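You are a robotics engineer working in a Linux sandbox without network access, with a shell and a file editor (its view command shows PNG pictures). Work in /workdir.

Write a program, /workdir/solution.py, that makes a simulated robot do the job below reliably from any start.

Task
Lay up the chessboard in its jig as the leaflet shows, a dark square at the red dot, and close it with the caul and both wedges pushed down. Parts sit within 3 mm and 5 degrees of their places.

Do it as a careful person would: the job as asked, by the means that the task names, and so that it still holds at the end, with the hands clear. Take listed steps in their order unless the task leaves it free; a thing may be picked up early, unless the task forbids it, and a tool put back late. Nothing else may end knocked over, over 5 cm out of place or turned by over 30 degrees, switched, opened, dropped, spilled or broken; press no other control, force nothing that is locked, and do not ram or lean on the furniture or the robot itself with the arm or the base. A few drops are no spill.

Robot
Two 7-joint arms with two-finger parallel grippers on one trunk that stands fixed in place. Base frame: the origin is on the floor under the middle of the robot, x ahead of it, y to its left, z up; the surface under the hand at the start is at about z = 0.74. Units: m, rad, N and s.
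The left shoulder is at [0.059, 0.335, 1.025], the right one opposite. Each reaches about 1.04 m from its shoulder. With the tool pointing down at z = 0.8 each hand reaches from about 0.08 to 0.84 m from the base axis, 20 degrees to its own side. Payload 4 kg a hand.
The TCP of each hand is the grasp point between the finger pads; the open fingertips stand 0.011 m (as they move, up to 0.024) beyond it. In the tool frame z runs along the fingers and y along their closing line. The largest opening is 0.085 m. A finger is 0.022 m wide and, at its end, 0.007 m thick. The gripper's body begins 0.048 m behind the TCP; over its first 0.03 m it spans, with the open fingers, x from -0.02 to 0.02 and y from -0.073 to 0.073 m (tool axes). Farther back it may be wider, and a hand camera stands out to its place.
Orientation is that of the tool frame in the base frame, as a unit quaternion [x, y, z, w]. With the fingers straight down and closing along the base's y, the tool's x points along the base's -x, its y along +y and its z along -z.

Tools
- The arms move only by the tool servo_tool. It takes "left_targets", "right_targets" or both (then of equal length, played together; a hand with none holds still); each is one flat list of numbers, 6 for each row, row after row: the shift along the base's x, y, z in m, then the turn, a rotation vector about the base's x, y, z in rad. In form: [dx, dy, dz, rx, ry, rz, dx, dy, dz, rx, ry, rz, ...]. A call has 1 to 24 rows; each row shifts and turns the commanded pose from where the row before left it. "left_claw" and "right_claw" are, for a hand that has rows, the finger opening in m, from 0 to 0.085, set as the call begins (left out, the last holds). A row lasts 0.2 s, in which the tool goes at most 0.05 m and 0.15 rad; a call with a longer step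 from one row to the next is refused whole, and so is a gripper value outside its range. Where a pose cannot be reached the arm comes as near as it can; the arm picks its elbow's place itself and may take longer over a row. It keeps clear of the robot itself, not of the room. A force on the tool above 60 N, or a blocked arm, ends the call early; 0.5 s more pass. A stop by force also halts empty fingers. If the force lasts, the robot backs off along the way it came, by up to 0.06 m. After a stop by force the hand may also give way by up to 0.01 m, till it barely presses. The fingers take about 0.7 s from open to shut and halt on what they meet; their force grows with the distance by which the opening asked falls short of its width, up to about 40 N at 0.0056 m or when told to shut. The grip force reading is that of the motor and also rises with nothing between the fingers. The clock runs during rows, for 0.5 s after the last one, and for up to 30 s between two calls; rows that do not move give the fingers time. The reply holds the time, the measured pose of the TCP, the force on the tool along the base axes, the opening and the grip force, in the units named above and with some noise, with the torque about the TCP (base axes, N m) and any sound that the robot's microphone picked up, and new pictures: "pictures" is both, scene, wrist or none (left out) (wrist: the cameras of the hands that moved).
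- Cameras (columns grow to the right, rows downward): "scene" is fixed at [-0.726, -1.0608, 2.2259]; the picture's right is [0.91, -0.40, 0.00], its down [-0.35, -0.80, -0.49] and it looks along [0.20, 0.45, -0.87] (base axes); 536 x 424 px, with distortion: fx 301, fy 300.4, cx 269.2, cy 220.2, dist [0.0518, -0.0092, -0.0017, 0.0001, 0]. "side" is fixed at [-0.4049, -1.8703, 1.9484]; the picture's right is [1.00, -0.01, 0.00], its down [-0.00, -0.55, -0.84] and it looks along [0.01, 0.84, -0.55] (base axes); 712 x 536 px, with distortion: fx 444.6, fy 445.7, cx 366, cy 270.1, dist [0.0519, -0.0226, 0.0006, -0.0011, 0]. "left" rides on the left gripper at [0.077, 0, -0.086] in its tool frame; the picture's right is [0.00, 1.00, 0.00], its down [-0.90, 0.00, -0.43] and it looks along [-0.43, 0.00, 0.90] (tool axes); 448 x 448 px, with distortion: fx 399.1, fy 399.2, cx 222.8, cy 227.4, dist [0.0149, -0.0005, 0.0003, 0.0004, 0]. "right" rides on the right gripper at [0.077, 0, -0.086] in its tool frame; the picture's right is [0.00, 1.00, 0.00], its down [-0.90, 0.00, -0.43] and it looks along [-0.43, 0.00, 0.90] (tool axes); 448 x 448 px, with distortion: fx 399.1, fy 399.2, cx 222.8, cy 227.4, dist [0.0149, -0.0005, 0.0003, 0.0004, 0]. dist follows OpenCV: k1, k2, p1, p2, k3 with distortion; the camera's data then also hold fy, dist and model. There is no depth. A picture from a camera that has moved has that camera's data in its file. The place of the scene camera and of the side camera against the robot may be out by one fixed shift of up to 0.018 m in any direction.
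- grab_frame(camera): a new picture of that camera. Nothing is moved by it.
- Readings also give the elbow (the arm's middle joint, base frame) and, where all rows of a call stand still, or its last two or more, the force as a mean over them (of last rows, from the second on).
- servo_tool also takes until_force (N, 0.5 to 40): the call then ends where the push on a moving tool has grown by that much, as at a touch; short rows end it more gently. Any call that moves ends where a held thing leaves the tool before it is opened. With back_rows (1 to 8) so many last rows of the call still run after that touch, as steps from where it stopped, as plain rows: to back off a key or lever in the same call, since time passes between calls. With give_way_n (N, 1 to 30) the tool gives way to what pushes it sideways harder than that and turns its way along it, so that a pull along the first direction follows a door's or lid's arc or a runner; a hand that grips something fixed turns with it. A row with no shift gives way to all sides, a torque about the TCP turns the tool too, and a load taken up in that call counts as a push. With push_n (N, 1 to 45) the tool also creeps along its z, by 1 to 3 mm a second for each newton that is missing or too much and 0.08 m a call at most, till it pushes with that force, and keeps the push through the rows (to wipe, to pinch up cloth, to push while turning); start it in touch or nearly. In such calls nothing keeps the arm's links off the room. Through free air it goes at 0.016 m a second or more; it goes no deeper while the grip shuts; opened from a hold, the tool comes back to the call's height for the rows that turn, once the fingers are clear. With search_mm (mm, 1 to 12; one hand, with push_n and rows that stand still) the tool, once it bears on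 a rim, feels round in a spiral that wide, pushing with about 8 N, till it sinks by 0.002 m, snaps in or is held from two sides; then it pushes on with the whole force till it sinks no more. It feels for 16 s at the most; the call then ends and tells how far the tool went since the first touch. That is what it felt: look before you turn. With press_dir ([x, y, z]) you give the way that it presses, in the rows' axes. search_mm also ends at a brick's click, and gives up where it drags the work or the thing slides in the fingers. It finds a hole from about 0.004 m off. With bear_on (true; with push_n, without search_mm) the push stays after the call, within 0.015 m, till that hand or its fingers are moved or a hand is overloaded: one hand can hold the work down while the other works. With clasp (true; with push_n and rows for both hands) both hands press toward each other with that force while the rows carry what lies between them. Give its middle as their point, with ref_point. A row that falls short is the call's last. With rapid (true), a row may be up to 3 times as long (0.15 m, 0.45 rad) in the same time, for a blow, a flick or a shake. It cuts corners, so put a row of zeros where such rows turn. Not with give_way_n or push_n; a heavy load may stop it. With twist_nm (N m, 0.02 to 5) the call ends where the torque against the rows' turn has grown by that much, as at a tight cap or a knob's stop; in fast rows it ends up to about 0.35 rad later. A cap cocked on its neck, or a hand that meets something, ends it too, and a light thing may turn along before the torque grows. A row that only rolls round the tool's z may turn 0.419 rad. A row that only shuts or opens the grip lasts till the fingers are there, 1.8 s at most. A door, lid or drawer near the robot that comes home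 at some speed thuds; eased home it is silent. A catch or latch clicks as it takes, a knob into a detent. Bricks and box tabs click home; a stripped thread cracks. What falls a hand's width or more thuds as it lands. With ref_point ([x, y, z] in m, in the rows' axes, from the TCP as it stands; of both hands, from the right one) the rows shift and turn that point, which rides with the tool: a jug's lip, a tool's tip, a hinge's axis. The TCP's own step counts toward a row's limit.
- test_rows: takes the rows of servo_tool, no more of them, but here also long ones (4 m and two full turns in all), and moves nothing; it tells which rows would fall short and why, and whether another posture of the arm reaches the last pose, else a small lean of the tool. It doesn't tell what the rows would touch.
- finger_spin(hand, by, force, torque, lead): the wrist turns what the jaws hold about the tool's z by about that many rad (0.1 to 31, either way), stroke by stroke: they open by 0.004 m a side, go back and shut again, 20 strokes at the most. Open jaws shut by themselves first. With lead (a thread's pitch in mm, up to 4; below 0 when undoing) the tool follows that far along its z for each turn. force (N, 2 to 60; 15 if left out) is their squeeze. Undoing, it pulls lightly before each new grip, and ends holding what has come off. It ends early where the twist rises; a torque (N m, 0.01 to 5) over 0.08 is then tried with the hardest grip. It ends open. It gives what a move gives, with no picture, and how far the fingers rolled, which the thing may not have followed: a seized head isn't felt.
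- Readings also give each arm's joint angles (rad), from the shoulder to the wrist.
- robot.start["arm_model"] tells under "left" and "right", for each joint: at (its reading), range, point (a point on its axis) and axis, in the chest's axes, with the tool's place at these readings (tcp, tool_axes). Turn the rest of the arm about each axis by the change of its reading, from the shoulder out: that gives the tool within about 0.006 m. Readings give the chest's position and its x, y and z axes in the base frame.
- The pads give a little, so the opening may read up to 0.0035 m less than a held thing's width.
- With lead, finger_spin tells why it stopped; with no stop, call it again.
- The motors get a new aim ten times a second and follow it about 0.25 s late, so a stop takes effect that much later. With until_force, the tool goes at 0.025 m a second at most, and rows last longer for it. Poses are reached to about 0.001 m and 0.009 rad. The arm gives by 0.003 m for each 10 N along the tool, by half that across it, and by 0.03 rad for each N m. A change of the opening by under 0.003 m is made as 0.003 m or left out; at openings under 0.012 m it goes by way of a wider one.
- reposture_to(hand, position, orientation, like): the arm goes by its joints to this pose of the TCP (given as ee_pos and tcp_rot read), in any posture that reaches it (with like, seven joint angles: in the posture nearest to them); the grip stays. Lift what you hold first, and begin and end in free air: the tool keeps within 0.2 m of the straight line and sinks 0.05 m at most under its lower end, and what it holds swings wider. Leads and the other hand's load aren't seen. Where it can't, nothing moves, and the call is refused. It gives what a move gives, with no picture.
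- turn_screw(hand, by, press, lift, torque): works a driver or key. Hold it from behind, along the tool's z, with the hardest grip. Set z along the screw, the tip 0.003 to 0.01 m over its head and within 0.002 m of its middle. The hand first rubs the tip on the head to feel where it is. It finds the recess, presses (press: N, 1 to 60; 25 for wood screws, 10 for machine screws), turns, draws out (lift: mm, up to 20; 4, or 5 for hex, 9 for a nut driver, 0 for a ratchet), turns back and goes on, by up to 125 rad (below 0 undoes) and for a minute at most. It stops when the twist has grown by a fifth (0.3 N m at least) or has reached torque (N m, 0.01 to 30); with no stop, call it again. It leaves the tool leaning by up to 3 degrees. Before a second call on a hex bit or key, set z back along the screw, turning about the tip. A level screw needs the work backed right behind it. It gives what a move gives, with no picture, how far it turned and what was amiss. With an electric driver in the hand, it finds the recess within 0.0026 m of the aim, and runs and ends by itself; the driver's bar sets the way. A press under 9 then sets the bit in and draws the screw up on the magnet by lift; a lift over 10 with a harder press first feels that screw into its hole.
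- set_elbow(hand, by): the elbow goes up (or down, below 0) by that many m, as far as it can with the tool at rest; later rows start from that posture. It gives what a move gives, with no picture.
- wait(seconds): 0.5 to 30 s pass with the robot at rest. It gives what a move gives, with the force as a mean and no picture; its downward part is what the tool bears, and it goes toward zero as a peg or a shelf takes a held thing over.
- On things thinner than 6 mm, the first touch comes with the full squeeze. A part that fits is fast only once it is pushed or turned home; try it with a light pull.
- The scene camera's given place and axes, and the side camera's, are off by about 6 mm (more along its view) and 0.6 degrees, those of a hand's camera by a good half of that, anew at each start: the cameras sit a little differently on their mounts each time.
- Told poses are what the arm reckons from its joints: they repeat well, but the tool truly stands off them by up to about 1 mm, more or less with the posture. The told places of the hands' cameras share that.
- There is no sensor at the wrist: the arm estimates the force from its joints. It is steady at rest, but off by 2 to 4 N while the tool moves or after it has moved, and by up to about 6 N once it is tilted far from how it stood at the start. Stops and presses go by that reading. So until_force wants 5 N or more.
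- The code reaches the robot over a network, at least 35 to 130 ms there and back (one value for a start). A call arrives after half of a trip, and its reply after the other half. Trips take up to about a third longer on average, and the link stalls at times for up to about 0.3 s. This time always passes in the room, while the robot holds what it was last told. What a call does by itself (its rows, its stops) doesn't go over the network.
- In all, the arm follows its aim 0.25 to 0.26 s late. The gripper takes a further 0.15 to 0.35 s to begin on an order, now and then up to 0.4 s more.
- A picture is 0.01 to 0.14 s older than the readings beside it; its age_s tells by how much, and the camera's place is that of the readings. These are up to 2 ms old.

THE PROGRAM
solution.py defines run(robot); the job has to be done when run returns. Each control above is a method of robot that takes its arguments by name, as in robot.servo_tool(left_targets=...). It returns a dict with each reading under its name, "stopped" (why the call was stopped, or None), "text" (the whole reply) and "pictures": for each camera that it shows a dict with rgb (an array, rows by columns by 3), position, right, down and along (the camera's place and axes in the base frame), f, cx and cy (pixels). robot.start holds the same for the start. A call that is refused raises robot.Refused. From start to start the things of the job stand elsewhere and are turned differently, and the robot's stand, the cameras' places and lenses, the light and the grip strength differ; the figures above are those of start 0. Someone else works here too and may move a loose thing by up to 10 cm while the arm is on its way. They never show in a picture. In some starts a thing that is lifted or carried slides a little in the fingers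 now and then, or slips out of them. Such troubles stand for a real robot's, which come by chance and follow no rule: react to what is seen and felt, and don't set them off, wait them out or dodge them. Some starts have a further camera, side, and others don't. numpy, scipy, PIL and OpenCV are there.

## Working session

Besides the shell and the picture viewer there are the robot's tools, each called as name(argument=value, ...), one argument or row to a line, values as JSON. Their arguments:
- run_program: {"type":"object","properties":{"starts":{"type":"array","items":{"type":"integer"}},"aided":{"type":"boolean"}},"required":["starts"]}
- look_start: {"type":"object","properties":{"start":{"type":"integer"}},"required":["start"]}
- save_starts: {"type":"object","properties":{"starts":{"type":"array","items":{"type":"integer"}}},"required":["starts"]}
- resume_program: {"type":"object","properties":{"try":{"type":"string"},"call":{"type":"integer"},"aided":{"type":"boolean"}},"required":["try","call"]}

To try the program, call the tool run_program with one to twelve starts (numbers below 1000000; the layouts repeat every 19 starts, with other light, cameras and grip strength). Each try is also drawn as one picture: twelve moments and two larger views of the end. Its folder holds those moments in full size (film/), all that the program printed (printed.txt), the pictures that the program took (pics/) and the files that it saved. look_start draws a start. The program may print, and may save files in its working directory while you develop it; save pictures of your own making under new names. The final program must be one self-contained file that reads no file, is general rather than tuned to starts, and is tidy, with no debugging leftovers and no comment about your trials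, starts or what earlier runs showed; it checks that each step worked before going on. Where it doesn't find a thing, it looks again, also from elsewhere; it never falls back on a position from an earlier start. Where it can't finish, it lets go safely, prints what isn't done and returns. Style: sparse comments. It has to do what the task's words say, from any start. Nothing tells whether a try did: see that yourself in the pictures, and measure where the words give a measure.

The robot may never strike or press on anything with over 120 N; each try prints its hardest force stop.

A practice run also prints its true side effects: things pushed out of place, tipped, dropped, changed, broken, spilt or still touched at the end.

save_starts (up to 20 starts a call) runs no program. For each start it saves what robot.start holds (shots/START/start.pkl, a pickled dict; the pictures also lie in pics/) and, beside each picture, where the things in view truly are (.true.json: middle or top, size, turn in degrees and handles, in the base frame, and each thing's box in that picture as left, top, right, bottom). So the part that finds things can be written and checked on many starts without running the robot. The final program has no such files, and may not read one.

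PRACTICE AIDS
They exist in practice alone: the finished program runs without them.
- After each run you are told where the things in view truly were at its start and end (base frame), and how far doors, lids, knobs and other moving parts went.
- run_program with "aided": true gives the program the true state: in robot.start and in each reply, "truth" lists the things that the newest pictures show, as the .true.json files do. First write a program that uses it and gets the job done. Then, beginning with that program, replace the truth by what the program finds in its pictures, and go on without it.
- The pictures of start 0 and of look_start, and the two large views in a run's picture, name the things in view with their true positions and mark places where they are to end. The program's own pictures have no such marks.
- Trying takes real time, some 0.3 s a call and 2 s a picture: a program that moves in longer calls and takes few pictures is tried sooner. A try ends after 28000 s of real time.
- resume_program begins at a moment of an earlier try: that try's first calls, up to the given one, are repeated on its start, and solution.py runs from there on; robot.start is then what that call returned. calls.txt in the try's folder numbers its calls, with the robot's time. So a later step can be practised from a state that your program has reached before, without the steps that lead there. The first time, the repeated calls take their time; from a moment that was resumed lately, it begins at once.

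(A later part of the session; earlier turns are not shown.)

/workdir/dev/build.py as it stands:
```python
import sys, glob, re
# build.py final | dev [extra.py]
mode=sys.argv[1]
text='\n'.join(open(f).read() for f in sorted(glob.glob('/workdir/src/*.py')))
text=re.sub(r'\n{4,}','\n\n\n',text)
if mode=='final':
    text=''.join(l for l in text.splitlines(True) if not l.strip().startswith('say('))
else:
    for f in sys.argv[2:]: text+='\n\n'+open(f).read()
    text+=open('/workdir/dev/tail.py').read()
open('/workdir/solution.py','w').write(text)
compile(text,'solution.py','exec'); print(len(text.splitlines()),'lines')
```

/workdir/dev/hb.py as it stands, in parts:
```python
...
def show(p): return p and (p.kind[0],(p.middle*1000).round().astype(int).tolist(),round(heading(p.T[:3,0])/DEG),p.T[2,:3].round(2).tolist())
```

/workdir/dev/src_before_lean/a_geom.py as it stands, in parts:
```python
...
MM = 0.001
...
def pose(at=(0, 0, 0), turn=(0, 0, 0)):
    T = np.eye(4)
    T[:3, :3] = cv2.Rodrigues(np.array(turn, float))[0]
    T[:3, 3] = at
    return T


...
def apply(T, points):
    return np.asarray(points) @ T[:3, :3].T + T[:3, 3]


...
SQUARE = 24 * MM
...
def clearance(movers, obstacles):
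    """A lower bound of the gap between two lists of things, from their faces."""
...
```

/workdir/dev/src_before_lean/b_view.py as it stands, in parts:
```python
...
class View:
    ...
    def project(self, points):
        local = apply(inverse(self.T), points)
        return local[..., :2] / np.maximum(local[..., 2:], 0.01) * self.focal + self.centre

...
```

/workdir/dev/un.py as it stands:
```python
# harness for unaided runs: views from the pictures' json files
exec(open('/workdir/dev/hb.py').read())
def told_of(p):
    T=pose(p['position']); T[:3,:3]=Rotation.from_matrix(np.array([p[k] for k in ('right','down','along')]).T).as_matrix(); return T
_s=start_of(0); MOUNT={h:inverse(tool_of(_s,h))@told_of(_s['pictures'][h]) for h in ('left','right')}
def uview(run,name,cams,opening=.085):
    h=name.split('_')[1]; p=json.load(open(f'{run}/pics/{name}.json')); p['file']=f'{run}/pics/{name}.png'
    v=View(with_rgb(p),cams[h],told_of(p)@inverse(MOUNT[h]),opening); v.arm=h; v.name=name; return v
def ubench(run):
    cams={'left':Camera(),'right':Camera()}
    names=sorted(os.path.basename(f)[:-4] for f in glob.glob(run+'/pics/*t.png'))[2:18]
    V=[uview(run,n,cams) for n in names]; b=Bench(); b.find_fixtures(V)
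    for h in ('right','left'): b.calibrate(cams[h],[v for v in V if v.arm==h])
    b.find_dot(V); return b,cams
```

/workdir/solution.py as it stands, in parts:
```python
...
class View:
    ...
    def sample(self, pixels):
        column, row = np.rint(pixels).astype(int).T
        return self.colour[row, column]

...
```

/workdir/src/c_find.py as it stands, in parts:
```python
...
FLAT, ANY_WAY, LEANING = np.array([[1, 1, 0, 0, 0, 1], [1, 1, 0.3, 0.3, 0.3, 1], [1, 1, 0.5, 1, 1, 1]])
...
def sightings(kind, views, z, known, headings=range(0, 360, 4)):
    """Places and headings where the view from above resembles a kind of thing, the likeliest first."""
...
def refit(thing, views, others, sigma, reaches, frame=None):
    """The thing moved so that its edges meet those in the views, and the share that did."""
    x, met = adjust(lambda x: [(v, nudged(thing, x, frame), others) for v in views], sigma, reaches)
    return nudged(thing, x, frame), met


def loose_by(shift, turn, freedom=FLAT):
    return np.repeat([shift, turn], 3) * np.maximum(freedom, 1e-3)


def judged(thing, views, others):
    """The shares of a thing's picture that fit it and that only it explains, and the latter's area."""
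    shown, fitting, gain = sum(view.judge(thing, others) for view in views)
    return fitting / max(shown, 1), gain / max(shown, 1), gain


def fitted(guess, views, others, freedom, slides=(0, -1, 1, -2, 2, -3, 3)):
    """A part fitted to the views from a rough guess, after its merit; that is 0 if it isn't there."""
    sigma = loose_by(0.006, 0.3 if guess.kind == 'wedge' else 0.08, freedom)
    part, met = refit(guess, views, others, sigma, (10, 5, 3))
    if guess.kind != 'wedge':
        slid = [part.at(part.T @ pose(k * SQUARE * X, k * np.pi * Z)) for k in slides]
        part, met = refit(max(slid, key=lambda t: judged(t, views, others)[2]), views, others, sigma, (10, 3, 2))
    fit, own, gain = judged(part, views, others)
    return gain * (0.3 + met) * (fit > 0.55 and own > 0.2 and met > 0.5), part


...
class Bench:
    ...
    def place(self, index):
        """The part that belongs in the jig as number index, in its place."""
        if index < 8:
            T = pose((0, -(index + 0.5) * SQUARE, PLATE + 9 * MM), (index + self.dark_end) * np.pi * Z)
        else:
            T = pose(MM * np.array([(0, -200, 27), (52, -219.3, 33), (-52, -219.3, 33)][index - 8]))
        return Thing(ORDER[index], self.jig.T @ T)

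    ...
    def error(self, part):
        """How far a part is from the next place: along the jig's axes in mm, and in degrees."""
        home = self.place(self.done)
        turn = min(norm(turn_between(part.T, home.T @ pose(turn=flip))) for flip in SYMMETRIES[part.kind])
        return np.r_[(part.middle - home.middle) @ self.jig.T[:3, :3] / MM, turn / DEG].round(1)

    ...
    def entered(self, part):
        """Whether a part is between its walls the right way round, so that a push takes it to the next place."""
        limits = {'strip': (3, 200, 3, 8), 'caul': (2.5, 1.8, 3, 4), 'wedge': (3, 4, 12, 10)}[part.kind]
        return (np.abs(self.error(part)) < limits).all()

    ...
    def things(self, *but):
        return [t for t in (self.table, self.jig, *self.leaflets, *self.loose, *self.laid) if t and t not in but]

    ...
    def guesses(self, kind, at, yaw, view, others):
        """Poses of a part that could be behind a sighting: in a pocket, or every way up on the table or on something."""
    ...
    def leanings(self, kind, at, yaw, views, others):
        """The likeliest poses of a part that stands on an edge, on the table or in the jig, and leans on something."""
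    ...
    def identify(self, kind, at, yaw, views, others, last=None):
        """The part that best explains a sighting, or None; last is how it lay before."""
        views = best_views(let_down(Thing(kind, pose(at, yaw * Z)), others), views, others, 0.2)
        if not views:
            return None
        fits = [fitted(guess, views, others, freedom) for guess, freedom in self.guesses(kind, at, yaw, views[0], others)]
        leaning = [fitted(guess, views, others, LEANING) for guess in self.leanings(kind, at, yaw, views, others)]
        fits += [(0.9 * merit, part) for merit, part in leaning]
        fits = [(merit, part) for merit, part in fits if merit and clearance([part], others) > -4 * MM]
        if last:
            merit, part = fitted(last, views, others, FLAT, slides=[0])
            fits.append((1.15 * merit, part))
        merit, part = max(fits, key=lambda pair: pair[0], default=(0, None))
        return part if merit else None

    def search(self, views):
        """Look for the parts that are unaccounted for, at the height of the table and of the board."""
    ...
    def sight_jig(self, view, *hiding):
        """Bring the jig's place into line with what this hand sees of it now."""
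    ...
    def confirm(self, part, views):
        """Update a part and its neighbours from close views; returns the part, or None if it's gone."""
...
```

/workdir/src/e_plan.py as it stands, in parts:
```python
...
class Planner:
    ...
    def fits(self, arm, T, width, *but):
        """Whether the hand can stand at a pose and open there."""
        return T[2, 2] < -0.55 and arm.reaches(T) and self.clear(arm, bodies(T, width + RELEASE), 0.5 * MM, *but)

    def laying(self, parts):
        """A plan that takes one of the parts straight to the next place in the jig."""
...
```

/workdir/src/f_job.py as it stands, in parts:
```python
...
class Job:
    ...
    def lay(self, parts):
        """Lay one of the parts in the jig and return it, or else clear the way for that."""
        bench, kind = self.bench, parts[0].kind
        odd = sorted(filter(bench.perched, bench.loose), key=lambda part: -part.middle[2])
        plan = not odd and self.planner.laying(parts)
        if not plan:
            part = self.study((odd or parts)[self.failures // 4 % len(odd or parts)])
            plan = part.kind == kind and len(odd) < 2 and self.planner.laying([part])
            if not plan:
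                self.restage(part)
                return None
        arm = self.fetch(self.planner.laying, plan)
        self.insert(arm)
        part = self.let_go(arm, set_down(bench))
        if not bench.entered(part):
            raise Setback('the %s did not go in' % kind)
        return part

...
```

View /workdir/view/a.png

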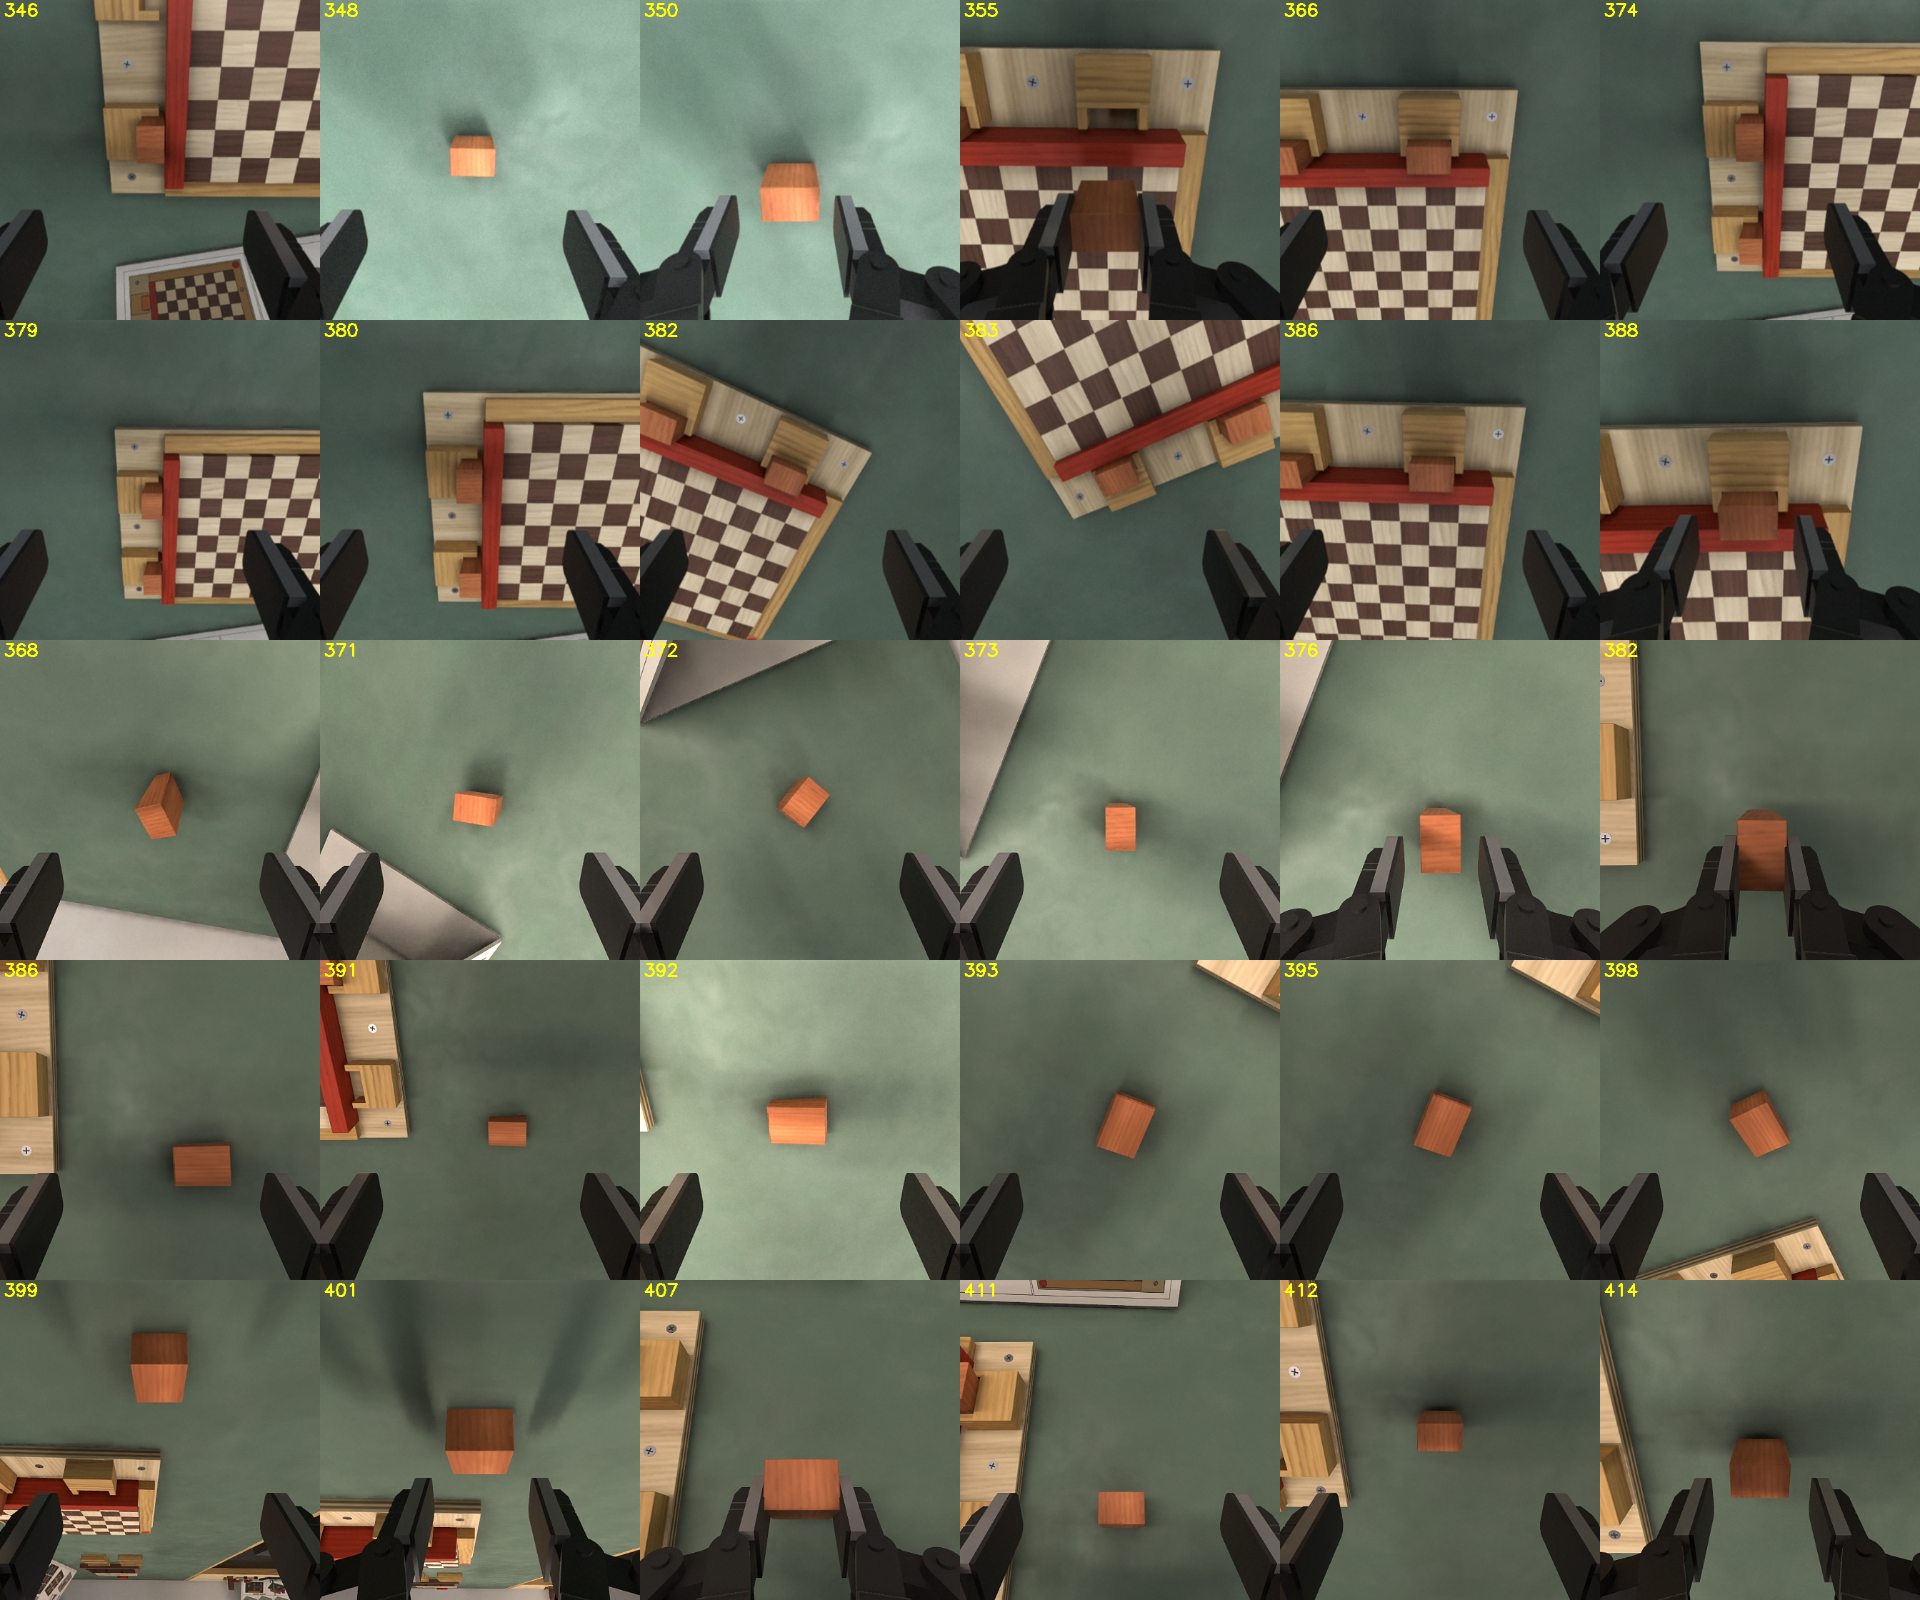

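```bash
cd /workdir; cat > dev/t36.py <<'EOF'
exec(open('/workdir/dev/un.py').read())
run='/workdir/runs/038_start750804'
b,cams=ubench(run); b.done=10
home=b.place(10)
for n in ('346','366','374','379','380','382','383','386','414'):
    v=uview(run,n+'_right',cams)
    b.done=9 if n=='346' else 10; home=b.place(b.done); b.loose=[]
    o=b.things()
    s=loose_by(0.006,0.3,FLAT); p,met=refit(home,[v],o,s,(10,5,3))
    print(n,'home',np.round(judged(home,[v],o),2),'refit',b.error(p),round(met,2),np.round(judged(p,[v],o),2),end=' ')
    p,met=refit(home,[v],o,loose_by(0.006,0.3,ANY_WAY),(10,5,3)); print('any',b.error(p),round(met,2),np.round(judged(p,[v],o),2),end=' ')
    p,met=refit(home,[v],o,loose_by(2*MM,0.02),(6,3,2)); print('tight',b.error(p),round(met,2),np.round(judged(p,[v],o),2))
    b.loose=[home]; q=b.confirm(home,[v]); print('    confirm',q and b.error(q),[b.error(x) for x in b.loose])
v=uview(run,'374_right',cams)
im=cv2.imread(run+'/pics/374_right.png'); im=cv2.resize(im,None,fx=4,fy=4,interpolation=cv2.INTER_CUBIC); im2=im.copy()
for w in (b.place(10),b.place(9),b.place(8)):
  for a,c in v.project(apply(w.T,w.shape.lines)): cv2.line(im,tuple((a*4+1.5).astype(int)),tuple((c*4+1.5).astype(int)),(0,255,255),1)
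cv2.imwrite('/workdir/view/a.png',np.hstack([im[400:1600,500:1200],im2[400:1600,500:1200]]))
EOF
python dev/t36.py
```

```text
346 home [   0.92    0.92 2412.55] refit [ 0.  -0.5 -0.   0.2] 0.59 [   0.93    0.93 2455.54] any [-0.6 -0.1  0.3  1.9] 0.75 [   0.92    0.92 2442.77] tight [ 0.1 -0.5 -0.   0.2] 0.5 [   0.93    0.93 2451.86]
    confirm [-0.6 -0.1  0.3  1.9] [array([-0.6, -0.1,  0.3,  1.9])]
366 home [   0.93    0.91 2829.73] refit [-0.8 -0.2  0.   0.8] 0.81 [   0.94    0.93 2903.43] any [-1.4 -0.4  0.4  2.1] 0.76 [   0.94    0.93 2906.13] tight [-0.7 -0.2 -0.   0.4] 0.79 [   0.94    0.93 2903.41]
    confirm [-0.8 -0.2  0.   0.8] [array([-0.8, -0.2,  0. ,  0.8])]
374 home [   0.89    0.88 2344.34] refit [-1.1 -0.6 -0.   0.2] 0.46 [   0.96    0.96 2493.3 ] any [-1.9 -0.3  0.3  2. ] 0.48 [   0.93    0.93 2503.75] tight [-1.1 -0.6 -0.   0. ] 0.44 [   0.96    0.96 2493.7 ]
    confirm None []
379 home [   0.81    0.81 1225.71] refit [-0.9 -0.4 -0.   0.1] 0.64 [   0.85    0.85 1268.61] any [-0.9  1.   0.1  5.3] 0.92 [   0.79    0.77 1225.42] tight [-0.8 -0.4 -0.   0. ] 0.64 [   0.84    0.84 1263.52]
    confirm [-0.9  1.   0.1  5.3] [array([-0.9,  1. ,  0.1,  5.3])]
380 home [   0.92    0.92 2116.75] refit [-1.2  0.5  0.   3.2] 0.69 [   0.9     0.89 2062.68] any [-1.6  1.5  0.5  3.8] 0.68 [   0.9     0.89 2110.41] tight [-1.3 -0.1 -0.   0.1] 0.61 [   0.93    0.93 2146.51]
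    confirm [-1.2  0.5  0.   3.2] [array([-1.2,  0.5,  0. ,  3.2])]
382 home [   0.92    0.9  2150.98] refit [-0.4 -0.2 -0.   0. ] 0.8 [   0.93    0.92 2185.24] any [-0.3 -0.5  0.2  0.7] 0.77 [   0.93    0.92 2186.44] tight [-0.4 -0.2 -0.   0.1] 0.82 [   0.93    0.92 2184.79]
    confirm [-0.4 -0.2 -0.   0. ] [array([-0.4, -0.2, -0. ,  0. ])]
383 home [   0.82    0.81 1988.73] refit [-0.7  0.2  0.   0.4] 0.77 [   0.83    0.82 2000.45] any [-0.5  0.4  0.5  0.4] 0.8 [   0.82    0.82 2004.67] tight [-0.8  0.2 -0.   0.2] 0.77 [   0.83    0.82 1998.55]
    confirm [-0.7  0.2  0.   0.4] [array([-0.7,  0.2,  0. ,  0.4])]
386 home [   0.93    0.9  2902.45] refit [-0.9 -0.2  0.   1. ] 0.94 [   0.95    0.94 2991.93] any [-1.4 -0.7  0.9  1.6] 0.91 [   0.94    0.93 2993.19] tight [-0.9 -0.2 -0.   0.3] 0.87 [   0.95    0.94 3003.61]
    confirm [-0.9 -0.2  0.   1. ] [array([-0.9, -0.2,  0. ,  1. ])]
414 home [   0.91    0.89 2349.14] refit [-1.4  0.1 -0.   0.6] 0.65 [   0.96    0.95 2484.31] any [-2.   1.   0.6  2.9] 0.75 [   0.92    0.92 2509.76] tight [-1.4  0.1 -0.   0.4] 0.65 [   0.95    0.95 2489.22]
    confirm [-1.4  0.1 -0.   0.6] [array([-1.4,  0.1, -0. ,  0.6])]
```

View /workdir/view/a.png

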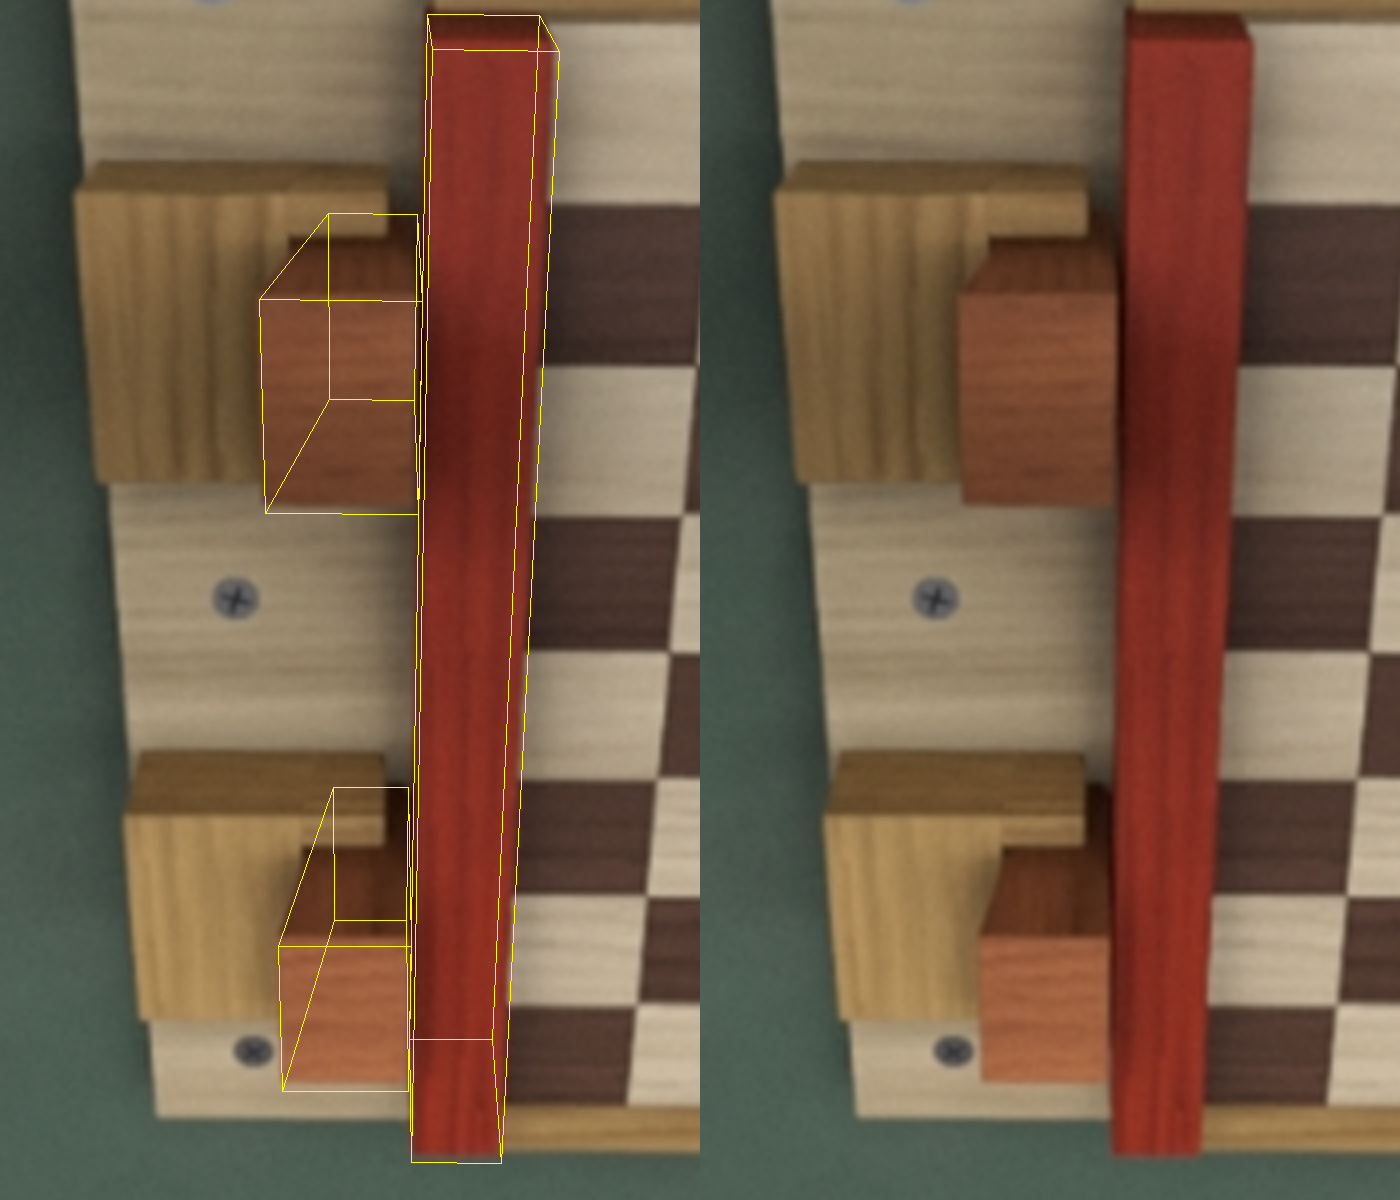

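```bash
cd /workdir; cat > dev/t37.py <<'EOF'
exec(open('/workdir/dev/un.py').read())
run='/workdir/runs/038_start750804'
b,cams=ubench(run); b.done=10
j0=b.jig
for sight in (0,1):
  b.jig=j0
  if sight: b.loose=[]; b.sight_jig(uview(run,'355_right',cams,.03))
  for ns in (['379'],['380'],['380','382','383'],['415'],['417']):
    vs=[uview(run,n+'_right',cams) for n in ns]
    b.loose=[]; b.search(vs); print(sight,ns,[(b.error(x),show(x)) for x in b.loose])
    if ns==['379']:
        at,yaw,_=sightings('wedge',vs,b.level+0.021,[b.table,b.jig]+b.laid)[0]; b.loose=[]; o=b.things()
        for lift in (0,.03):
          for at,yaw,sc in sightings('wedge',vs,b.level+lift+0.021,b.things(b.table,b.jig))[:1]:
            F=[(*fitted(g,vs,o,f),'g') for g,f in b.guesses('wedge',at,yaw,vs[0],o)]+[(*fitted(g,vs,o,LEANING),'L') for g in b.leanings('wedge',at,yaw,vs,o)]
            print('  ',at.round(3),round(sc,2),'first',round(F[0][0]),b.error(F[0][1]))
            for m,p,k in sorted(F,key=lambda e:-e[0])[:5]: print('     ',k,round(m),b.error(p),round(clearance([p],o)*1000,1))
EOF
python dev/t37.py
```

```text
0 ['379'] [(array([-0.9,  1. ,  0.1,  5.3]), ('w', [554, -131, 773], 3, [0.0, 0.07, 1.0]))]
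   [ 0.572 -0.132  0.761] 0.42 first 1501 [-0.9  1.   0.1  5.3]
      g 1501 [-0.9  1.   0.1  5.3] -2.3
      g 1202 [-0.6  0.4 -0.4  2.3] -0.7
      g 877 [  6.5  -1.8 -12.  175.1] -12.0
      L 768 [-0.4  0.3  2.6 61.3] -6.9
      g 613 [ 11.2   3.3 -12.   92.2] -12.0
   [ 0.554 -0.131  0.791] 0.33 first 1501 [-0.9  1.   0.1  5.3]
      g 1501 [-0.9  1.   0.1  5.3] -2.3
      g 1203 [-0.7  0.3 -0.4  2.3] -0.7
      g 1056 [  6.4  -1.4 -12.    0.8] -12.0
      g 943 [  6.2  -1.7 -12.  175.5] -12.0
      L 804 [-0.6  0.4  2.8 61.7] -7.4
0 ['380'] [(array([-1.6,  1.5,  0.5,  3.8]), ('w', [553, -130, 774], -1, [-0.01, 0.06, 1.0]))]
0 ['380', '382', '383'] [(array([-0.7,  0.4, -0.5,  1. ]), ('w', [554, -131, 772], 0, [0.0, 0.02, 1.0]))]
0 ['415'] [(array([-1. ,  0.2, -0.4,  1.7]), ('w', [554, -131, 773], 1, [-0.01, 0.03, 1.0]))]
0 ['417'] [(array([0.2, 0.3, 0.8, 3.1]), ('w', [555, -131, 774], 0, [0.05, 0.02, 1.0]))]
1 ['379'] [(array([-0.1,  0.9,  0.2,  4.2]), ('w', [554, -131, 773], 2, [-0.0, 0.06, 1.0]))]Traceback (most recent call last):
  File "/workdir/dev/t37.py", line 12, in <module>
    at,yaw,_=sightings('wedge',vs,b.level+0.021,[b.table,b.jig]+b.laid)[0]; b.loose=[]; o=b.things()
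             ~~~~~~~~~~~~~~~~~~~~~~~~~~~~~~~~~~~~~~~~~~~~~~~~~~~~~~~~~~^^^
IndexError: list index out of range
```

```bash
cd /workdir; python - <<'EOF'
def sub(f,old,new):
    p='/workdir/src/'+f; s=open(p).read(); assert s.count(old)==1,old; open(p,'w').write(s.replace(old,new))
sub('c_find.py','''def fitted(guess, views, others, freedom, slides=(0, -1, 1, -2, 2, -3, 3)):
    """A part fitted to the views from a rough guess, after its merit; that is 0 if it isn't there."""
''','''def fitted(guess, views, others, freedom, expected=False):
    """A part fitted to the views from a guess, after its merit; that is 0 if it isn't there."""
''')
sub('c_find.py','''        slid = [part.at(part.T @ pose(k * SQUARE * X, k * np.pi * Z)) for k in slides]
''','''        slid = [part.at(part.T @ pose(k * SQUARE * X, k * np.pi * Z)) for k in ([0] if expected else (0, -1, 1, -2, 2, -3, 3))]
''')
sub('c_find.py','''    return gain * (0.3 + met) * (fit > 0.55 and own > 0.2 and met > 0.5), part
''','''    outlined = met > 0.5 or (expected and met + fit > 1.25)
    return gain * (0.3 + met) * (1.15 if expected else 1) * (fit > 0.55 and own > 0.2 and outlined), part
''')
sub('c_find.py','''            merit, part = fitted(last, views, others, FLAT, slides=[0])
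            fits.append((1.15 * merit, part))
''','''            fits.append(fitted(last, views, others, FLAT, expected=True))
''')
sub('c_find.py','''        slid = [part.at(part.T @ pose(k * SQUARE * X, k * np.pi * Z)) for k in ([0] if expected else (0, -1, 1, -2, 2, -3, 3))]
''','''        slides = [0] if expected else (0, -1, 1, -2, 2, -3, 3)
        slid = [part.at(part.T @ pose(k * SQUARE * X, k * np.pi * Z)) for k in slides]
''')
sub('f_job.py','''            plan = part.kind == kind and len(odd) < 2 and self.planner.laying([part])
''','''            if part.kind == kind and bench.entered(part):
                return part
            plan = part.kind == kind and len(odd) < 2 and self.planner.laying([part])
''')
EOF
python dev/t36.py | grep -E "confirm"; grep -n "slides=" dev/*.py src/*.py | grep -v final_ | head
```

```text
    confirm [-0.6 -0.1  0.3  1.9] [array([-0.6, -0.1,  0.3,  1.9])]
    confirm [-0.8 -0.2  0.   0.8] [array([-0.8, -0.2,  0. ,  0.8])]
    confirm [-1.1 -0.6 -0.   0.2] [array([-1.1, -0.6, -0. ,  0.2])]
    confirm [-0.9  1.   0.1  5.3] [array([-0.9,  1. ,  0.1,  5.3])]
    confirm [-1.2  0.5  0.   3.2] [array([-1.2,  0.5,  0. ,  3.2])]
    confirm [-0.4 -0.2 -0.   0. ] [array([-0.4, -0.2, -0. ,  0. ])]
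    confirm [-0.7  0.2  0.   0.4] [array([-0.7,  0.2,  0. ,  0.4])]
    confirm [-0.9 -0.2  0.   1. ] [array([-0.9, -0.2,  0. ,  1. ])]
    confirm [-1.4  0.1 -0.   0.6] [array([-1.4,  0.1, -0. ,  0.6])]
```

```bash
cd /workdir; python dev/build.py final; cp solution.py dev/final_v6.py; diff dev/final_v5.py dev/final_v6.py; awk 'length>125' solution.py; python - <<'EOF'
import random,glob,re
used={int(re.search(r'start(\d+)',d).group(1)) for d in glob.glob('/workdir/runs/*')}
random.seed(555123)
out=[]
for lay in random.sample(range(19),19)+random.sample(range(19),5):
    while True:
        n=random.randrange(1000,1000000)
        if n%19==lay and n not in used: out.append(n); break
print(out[:12]); print(out[12:])
EOF
```

```text
1593 lines
491,492c491,492
< def fitted(guess, views, others, freedom, slides=(0, -1, 1, -2, 2, -3, 3)):
<     """A part fitted to the views from a rough guess, after its merit; that is 0 if it isn't there."""
---
> def fitted(guess, views, others, freedom, expected=False):
>     """A part fitted to the views from a guess, after its merit; that is 0 if it isn't there."""
495a496
>         slides = [0] if expected else (0, -1, 1, -2, 2, -3, 3)
499c500,501
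<     return gain * (0.3 + met) * (fit > 0.55 and own > 0.2 and met > 0.5), part
---
>     outlined = met > 0.5 or (expected and met + fit > 1.25)
>     return gain * (0.3 + met) * (1.15 if expected else 1) * (fit > 0.55 and own > 0.2 and outlined), part
638,639c640
<             merit, part = fitted(last, views, others, FLAT, slides=[0])
<             fits.append((1.15 * merit, part))
---
>             fits.append(fitted(last, views, others, FLAT, expected=True))
1487a1489,1490
>             if part.kind == kind and bench.entered(part):
>                 return part
[554591, 120292, 360127, 955023, 302906, 824162, 841559, 623234, 217516, 15045, 100254, 884634]
[513487, 493276, 604157, 950864, 824758, 624687, 232258, 507790, 545820, 630643, 592447, 104085]
```

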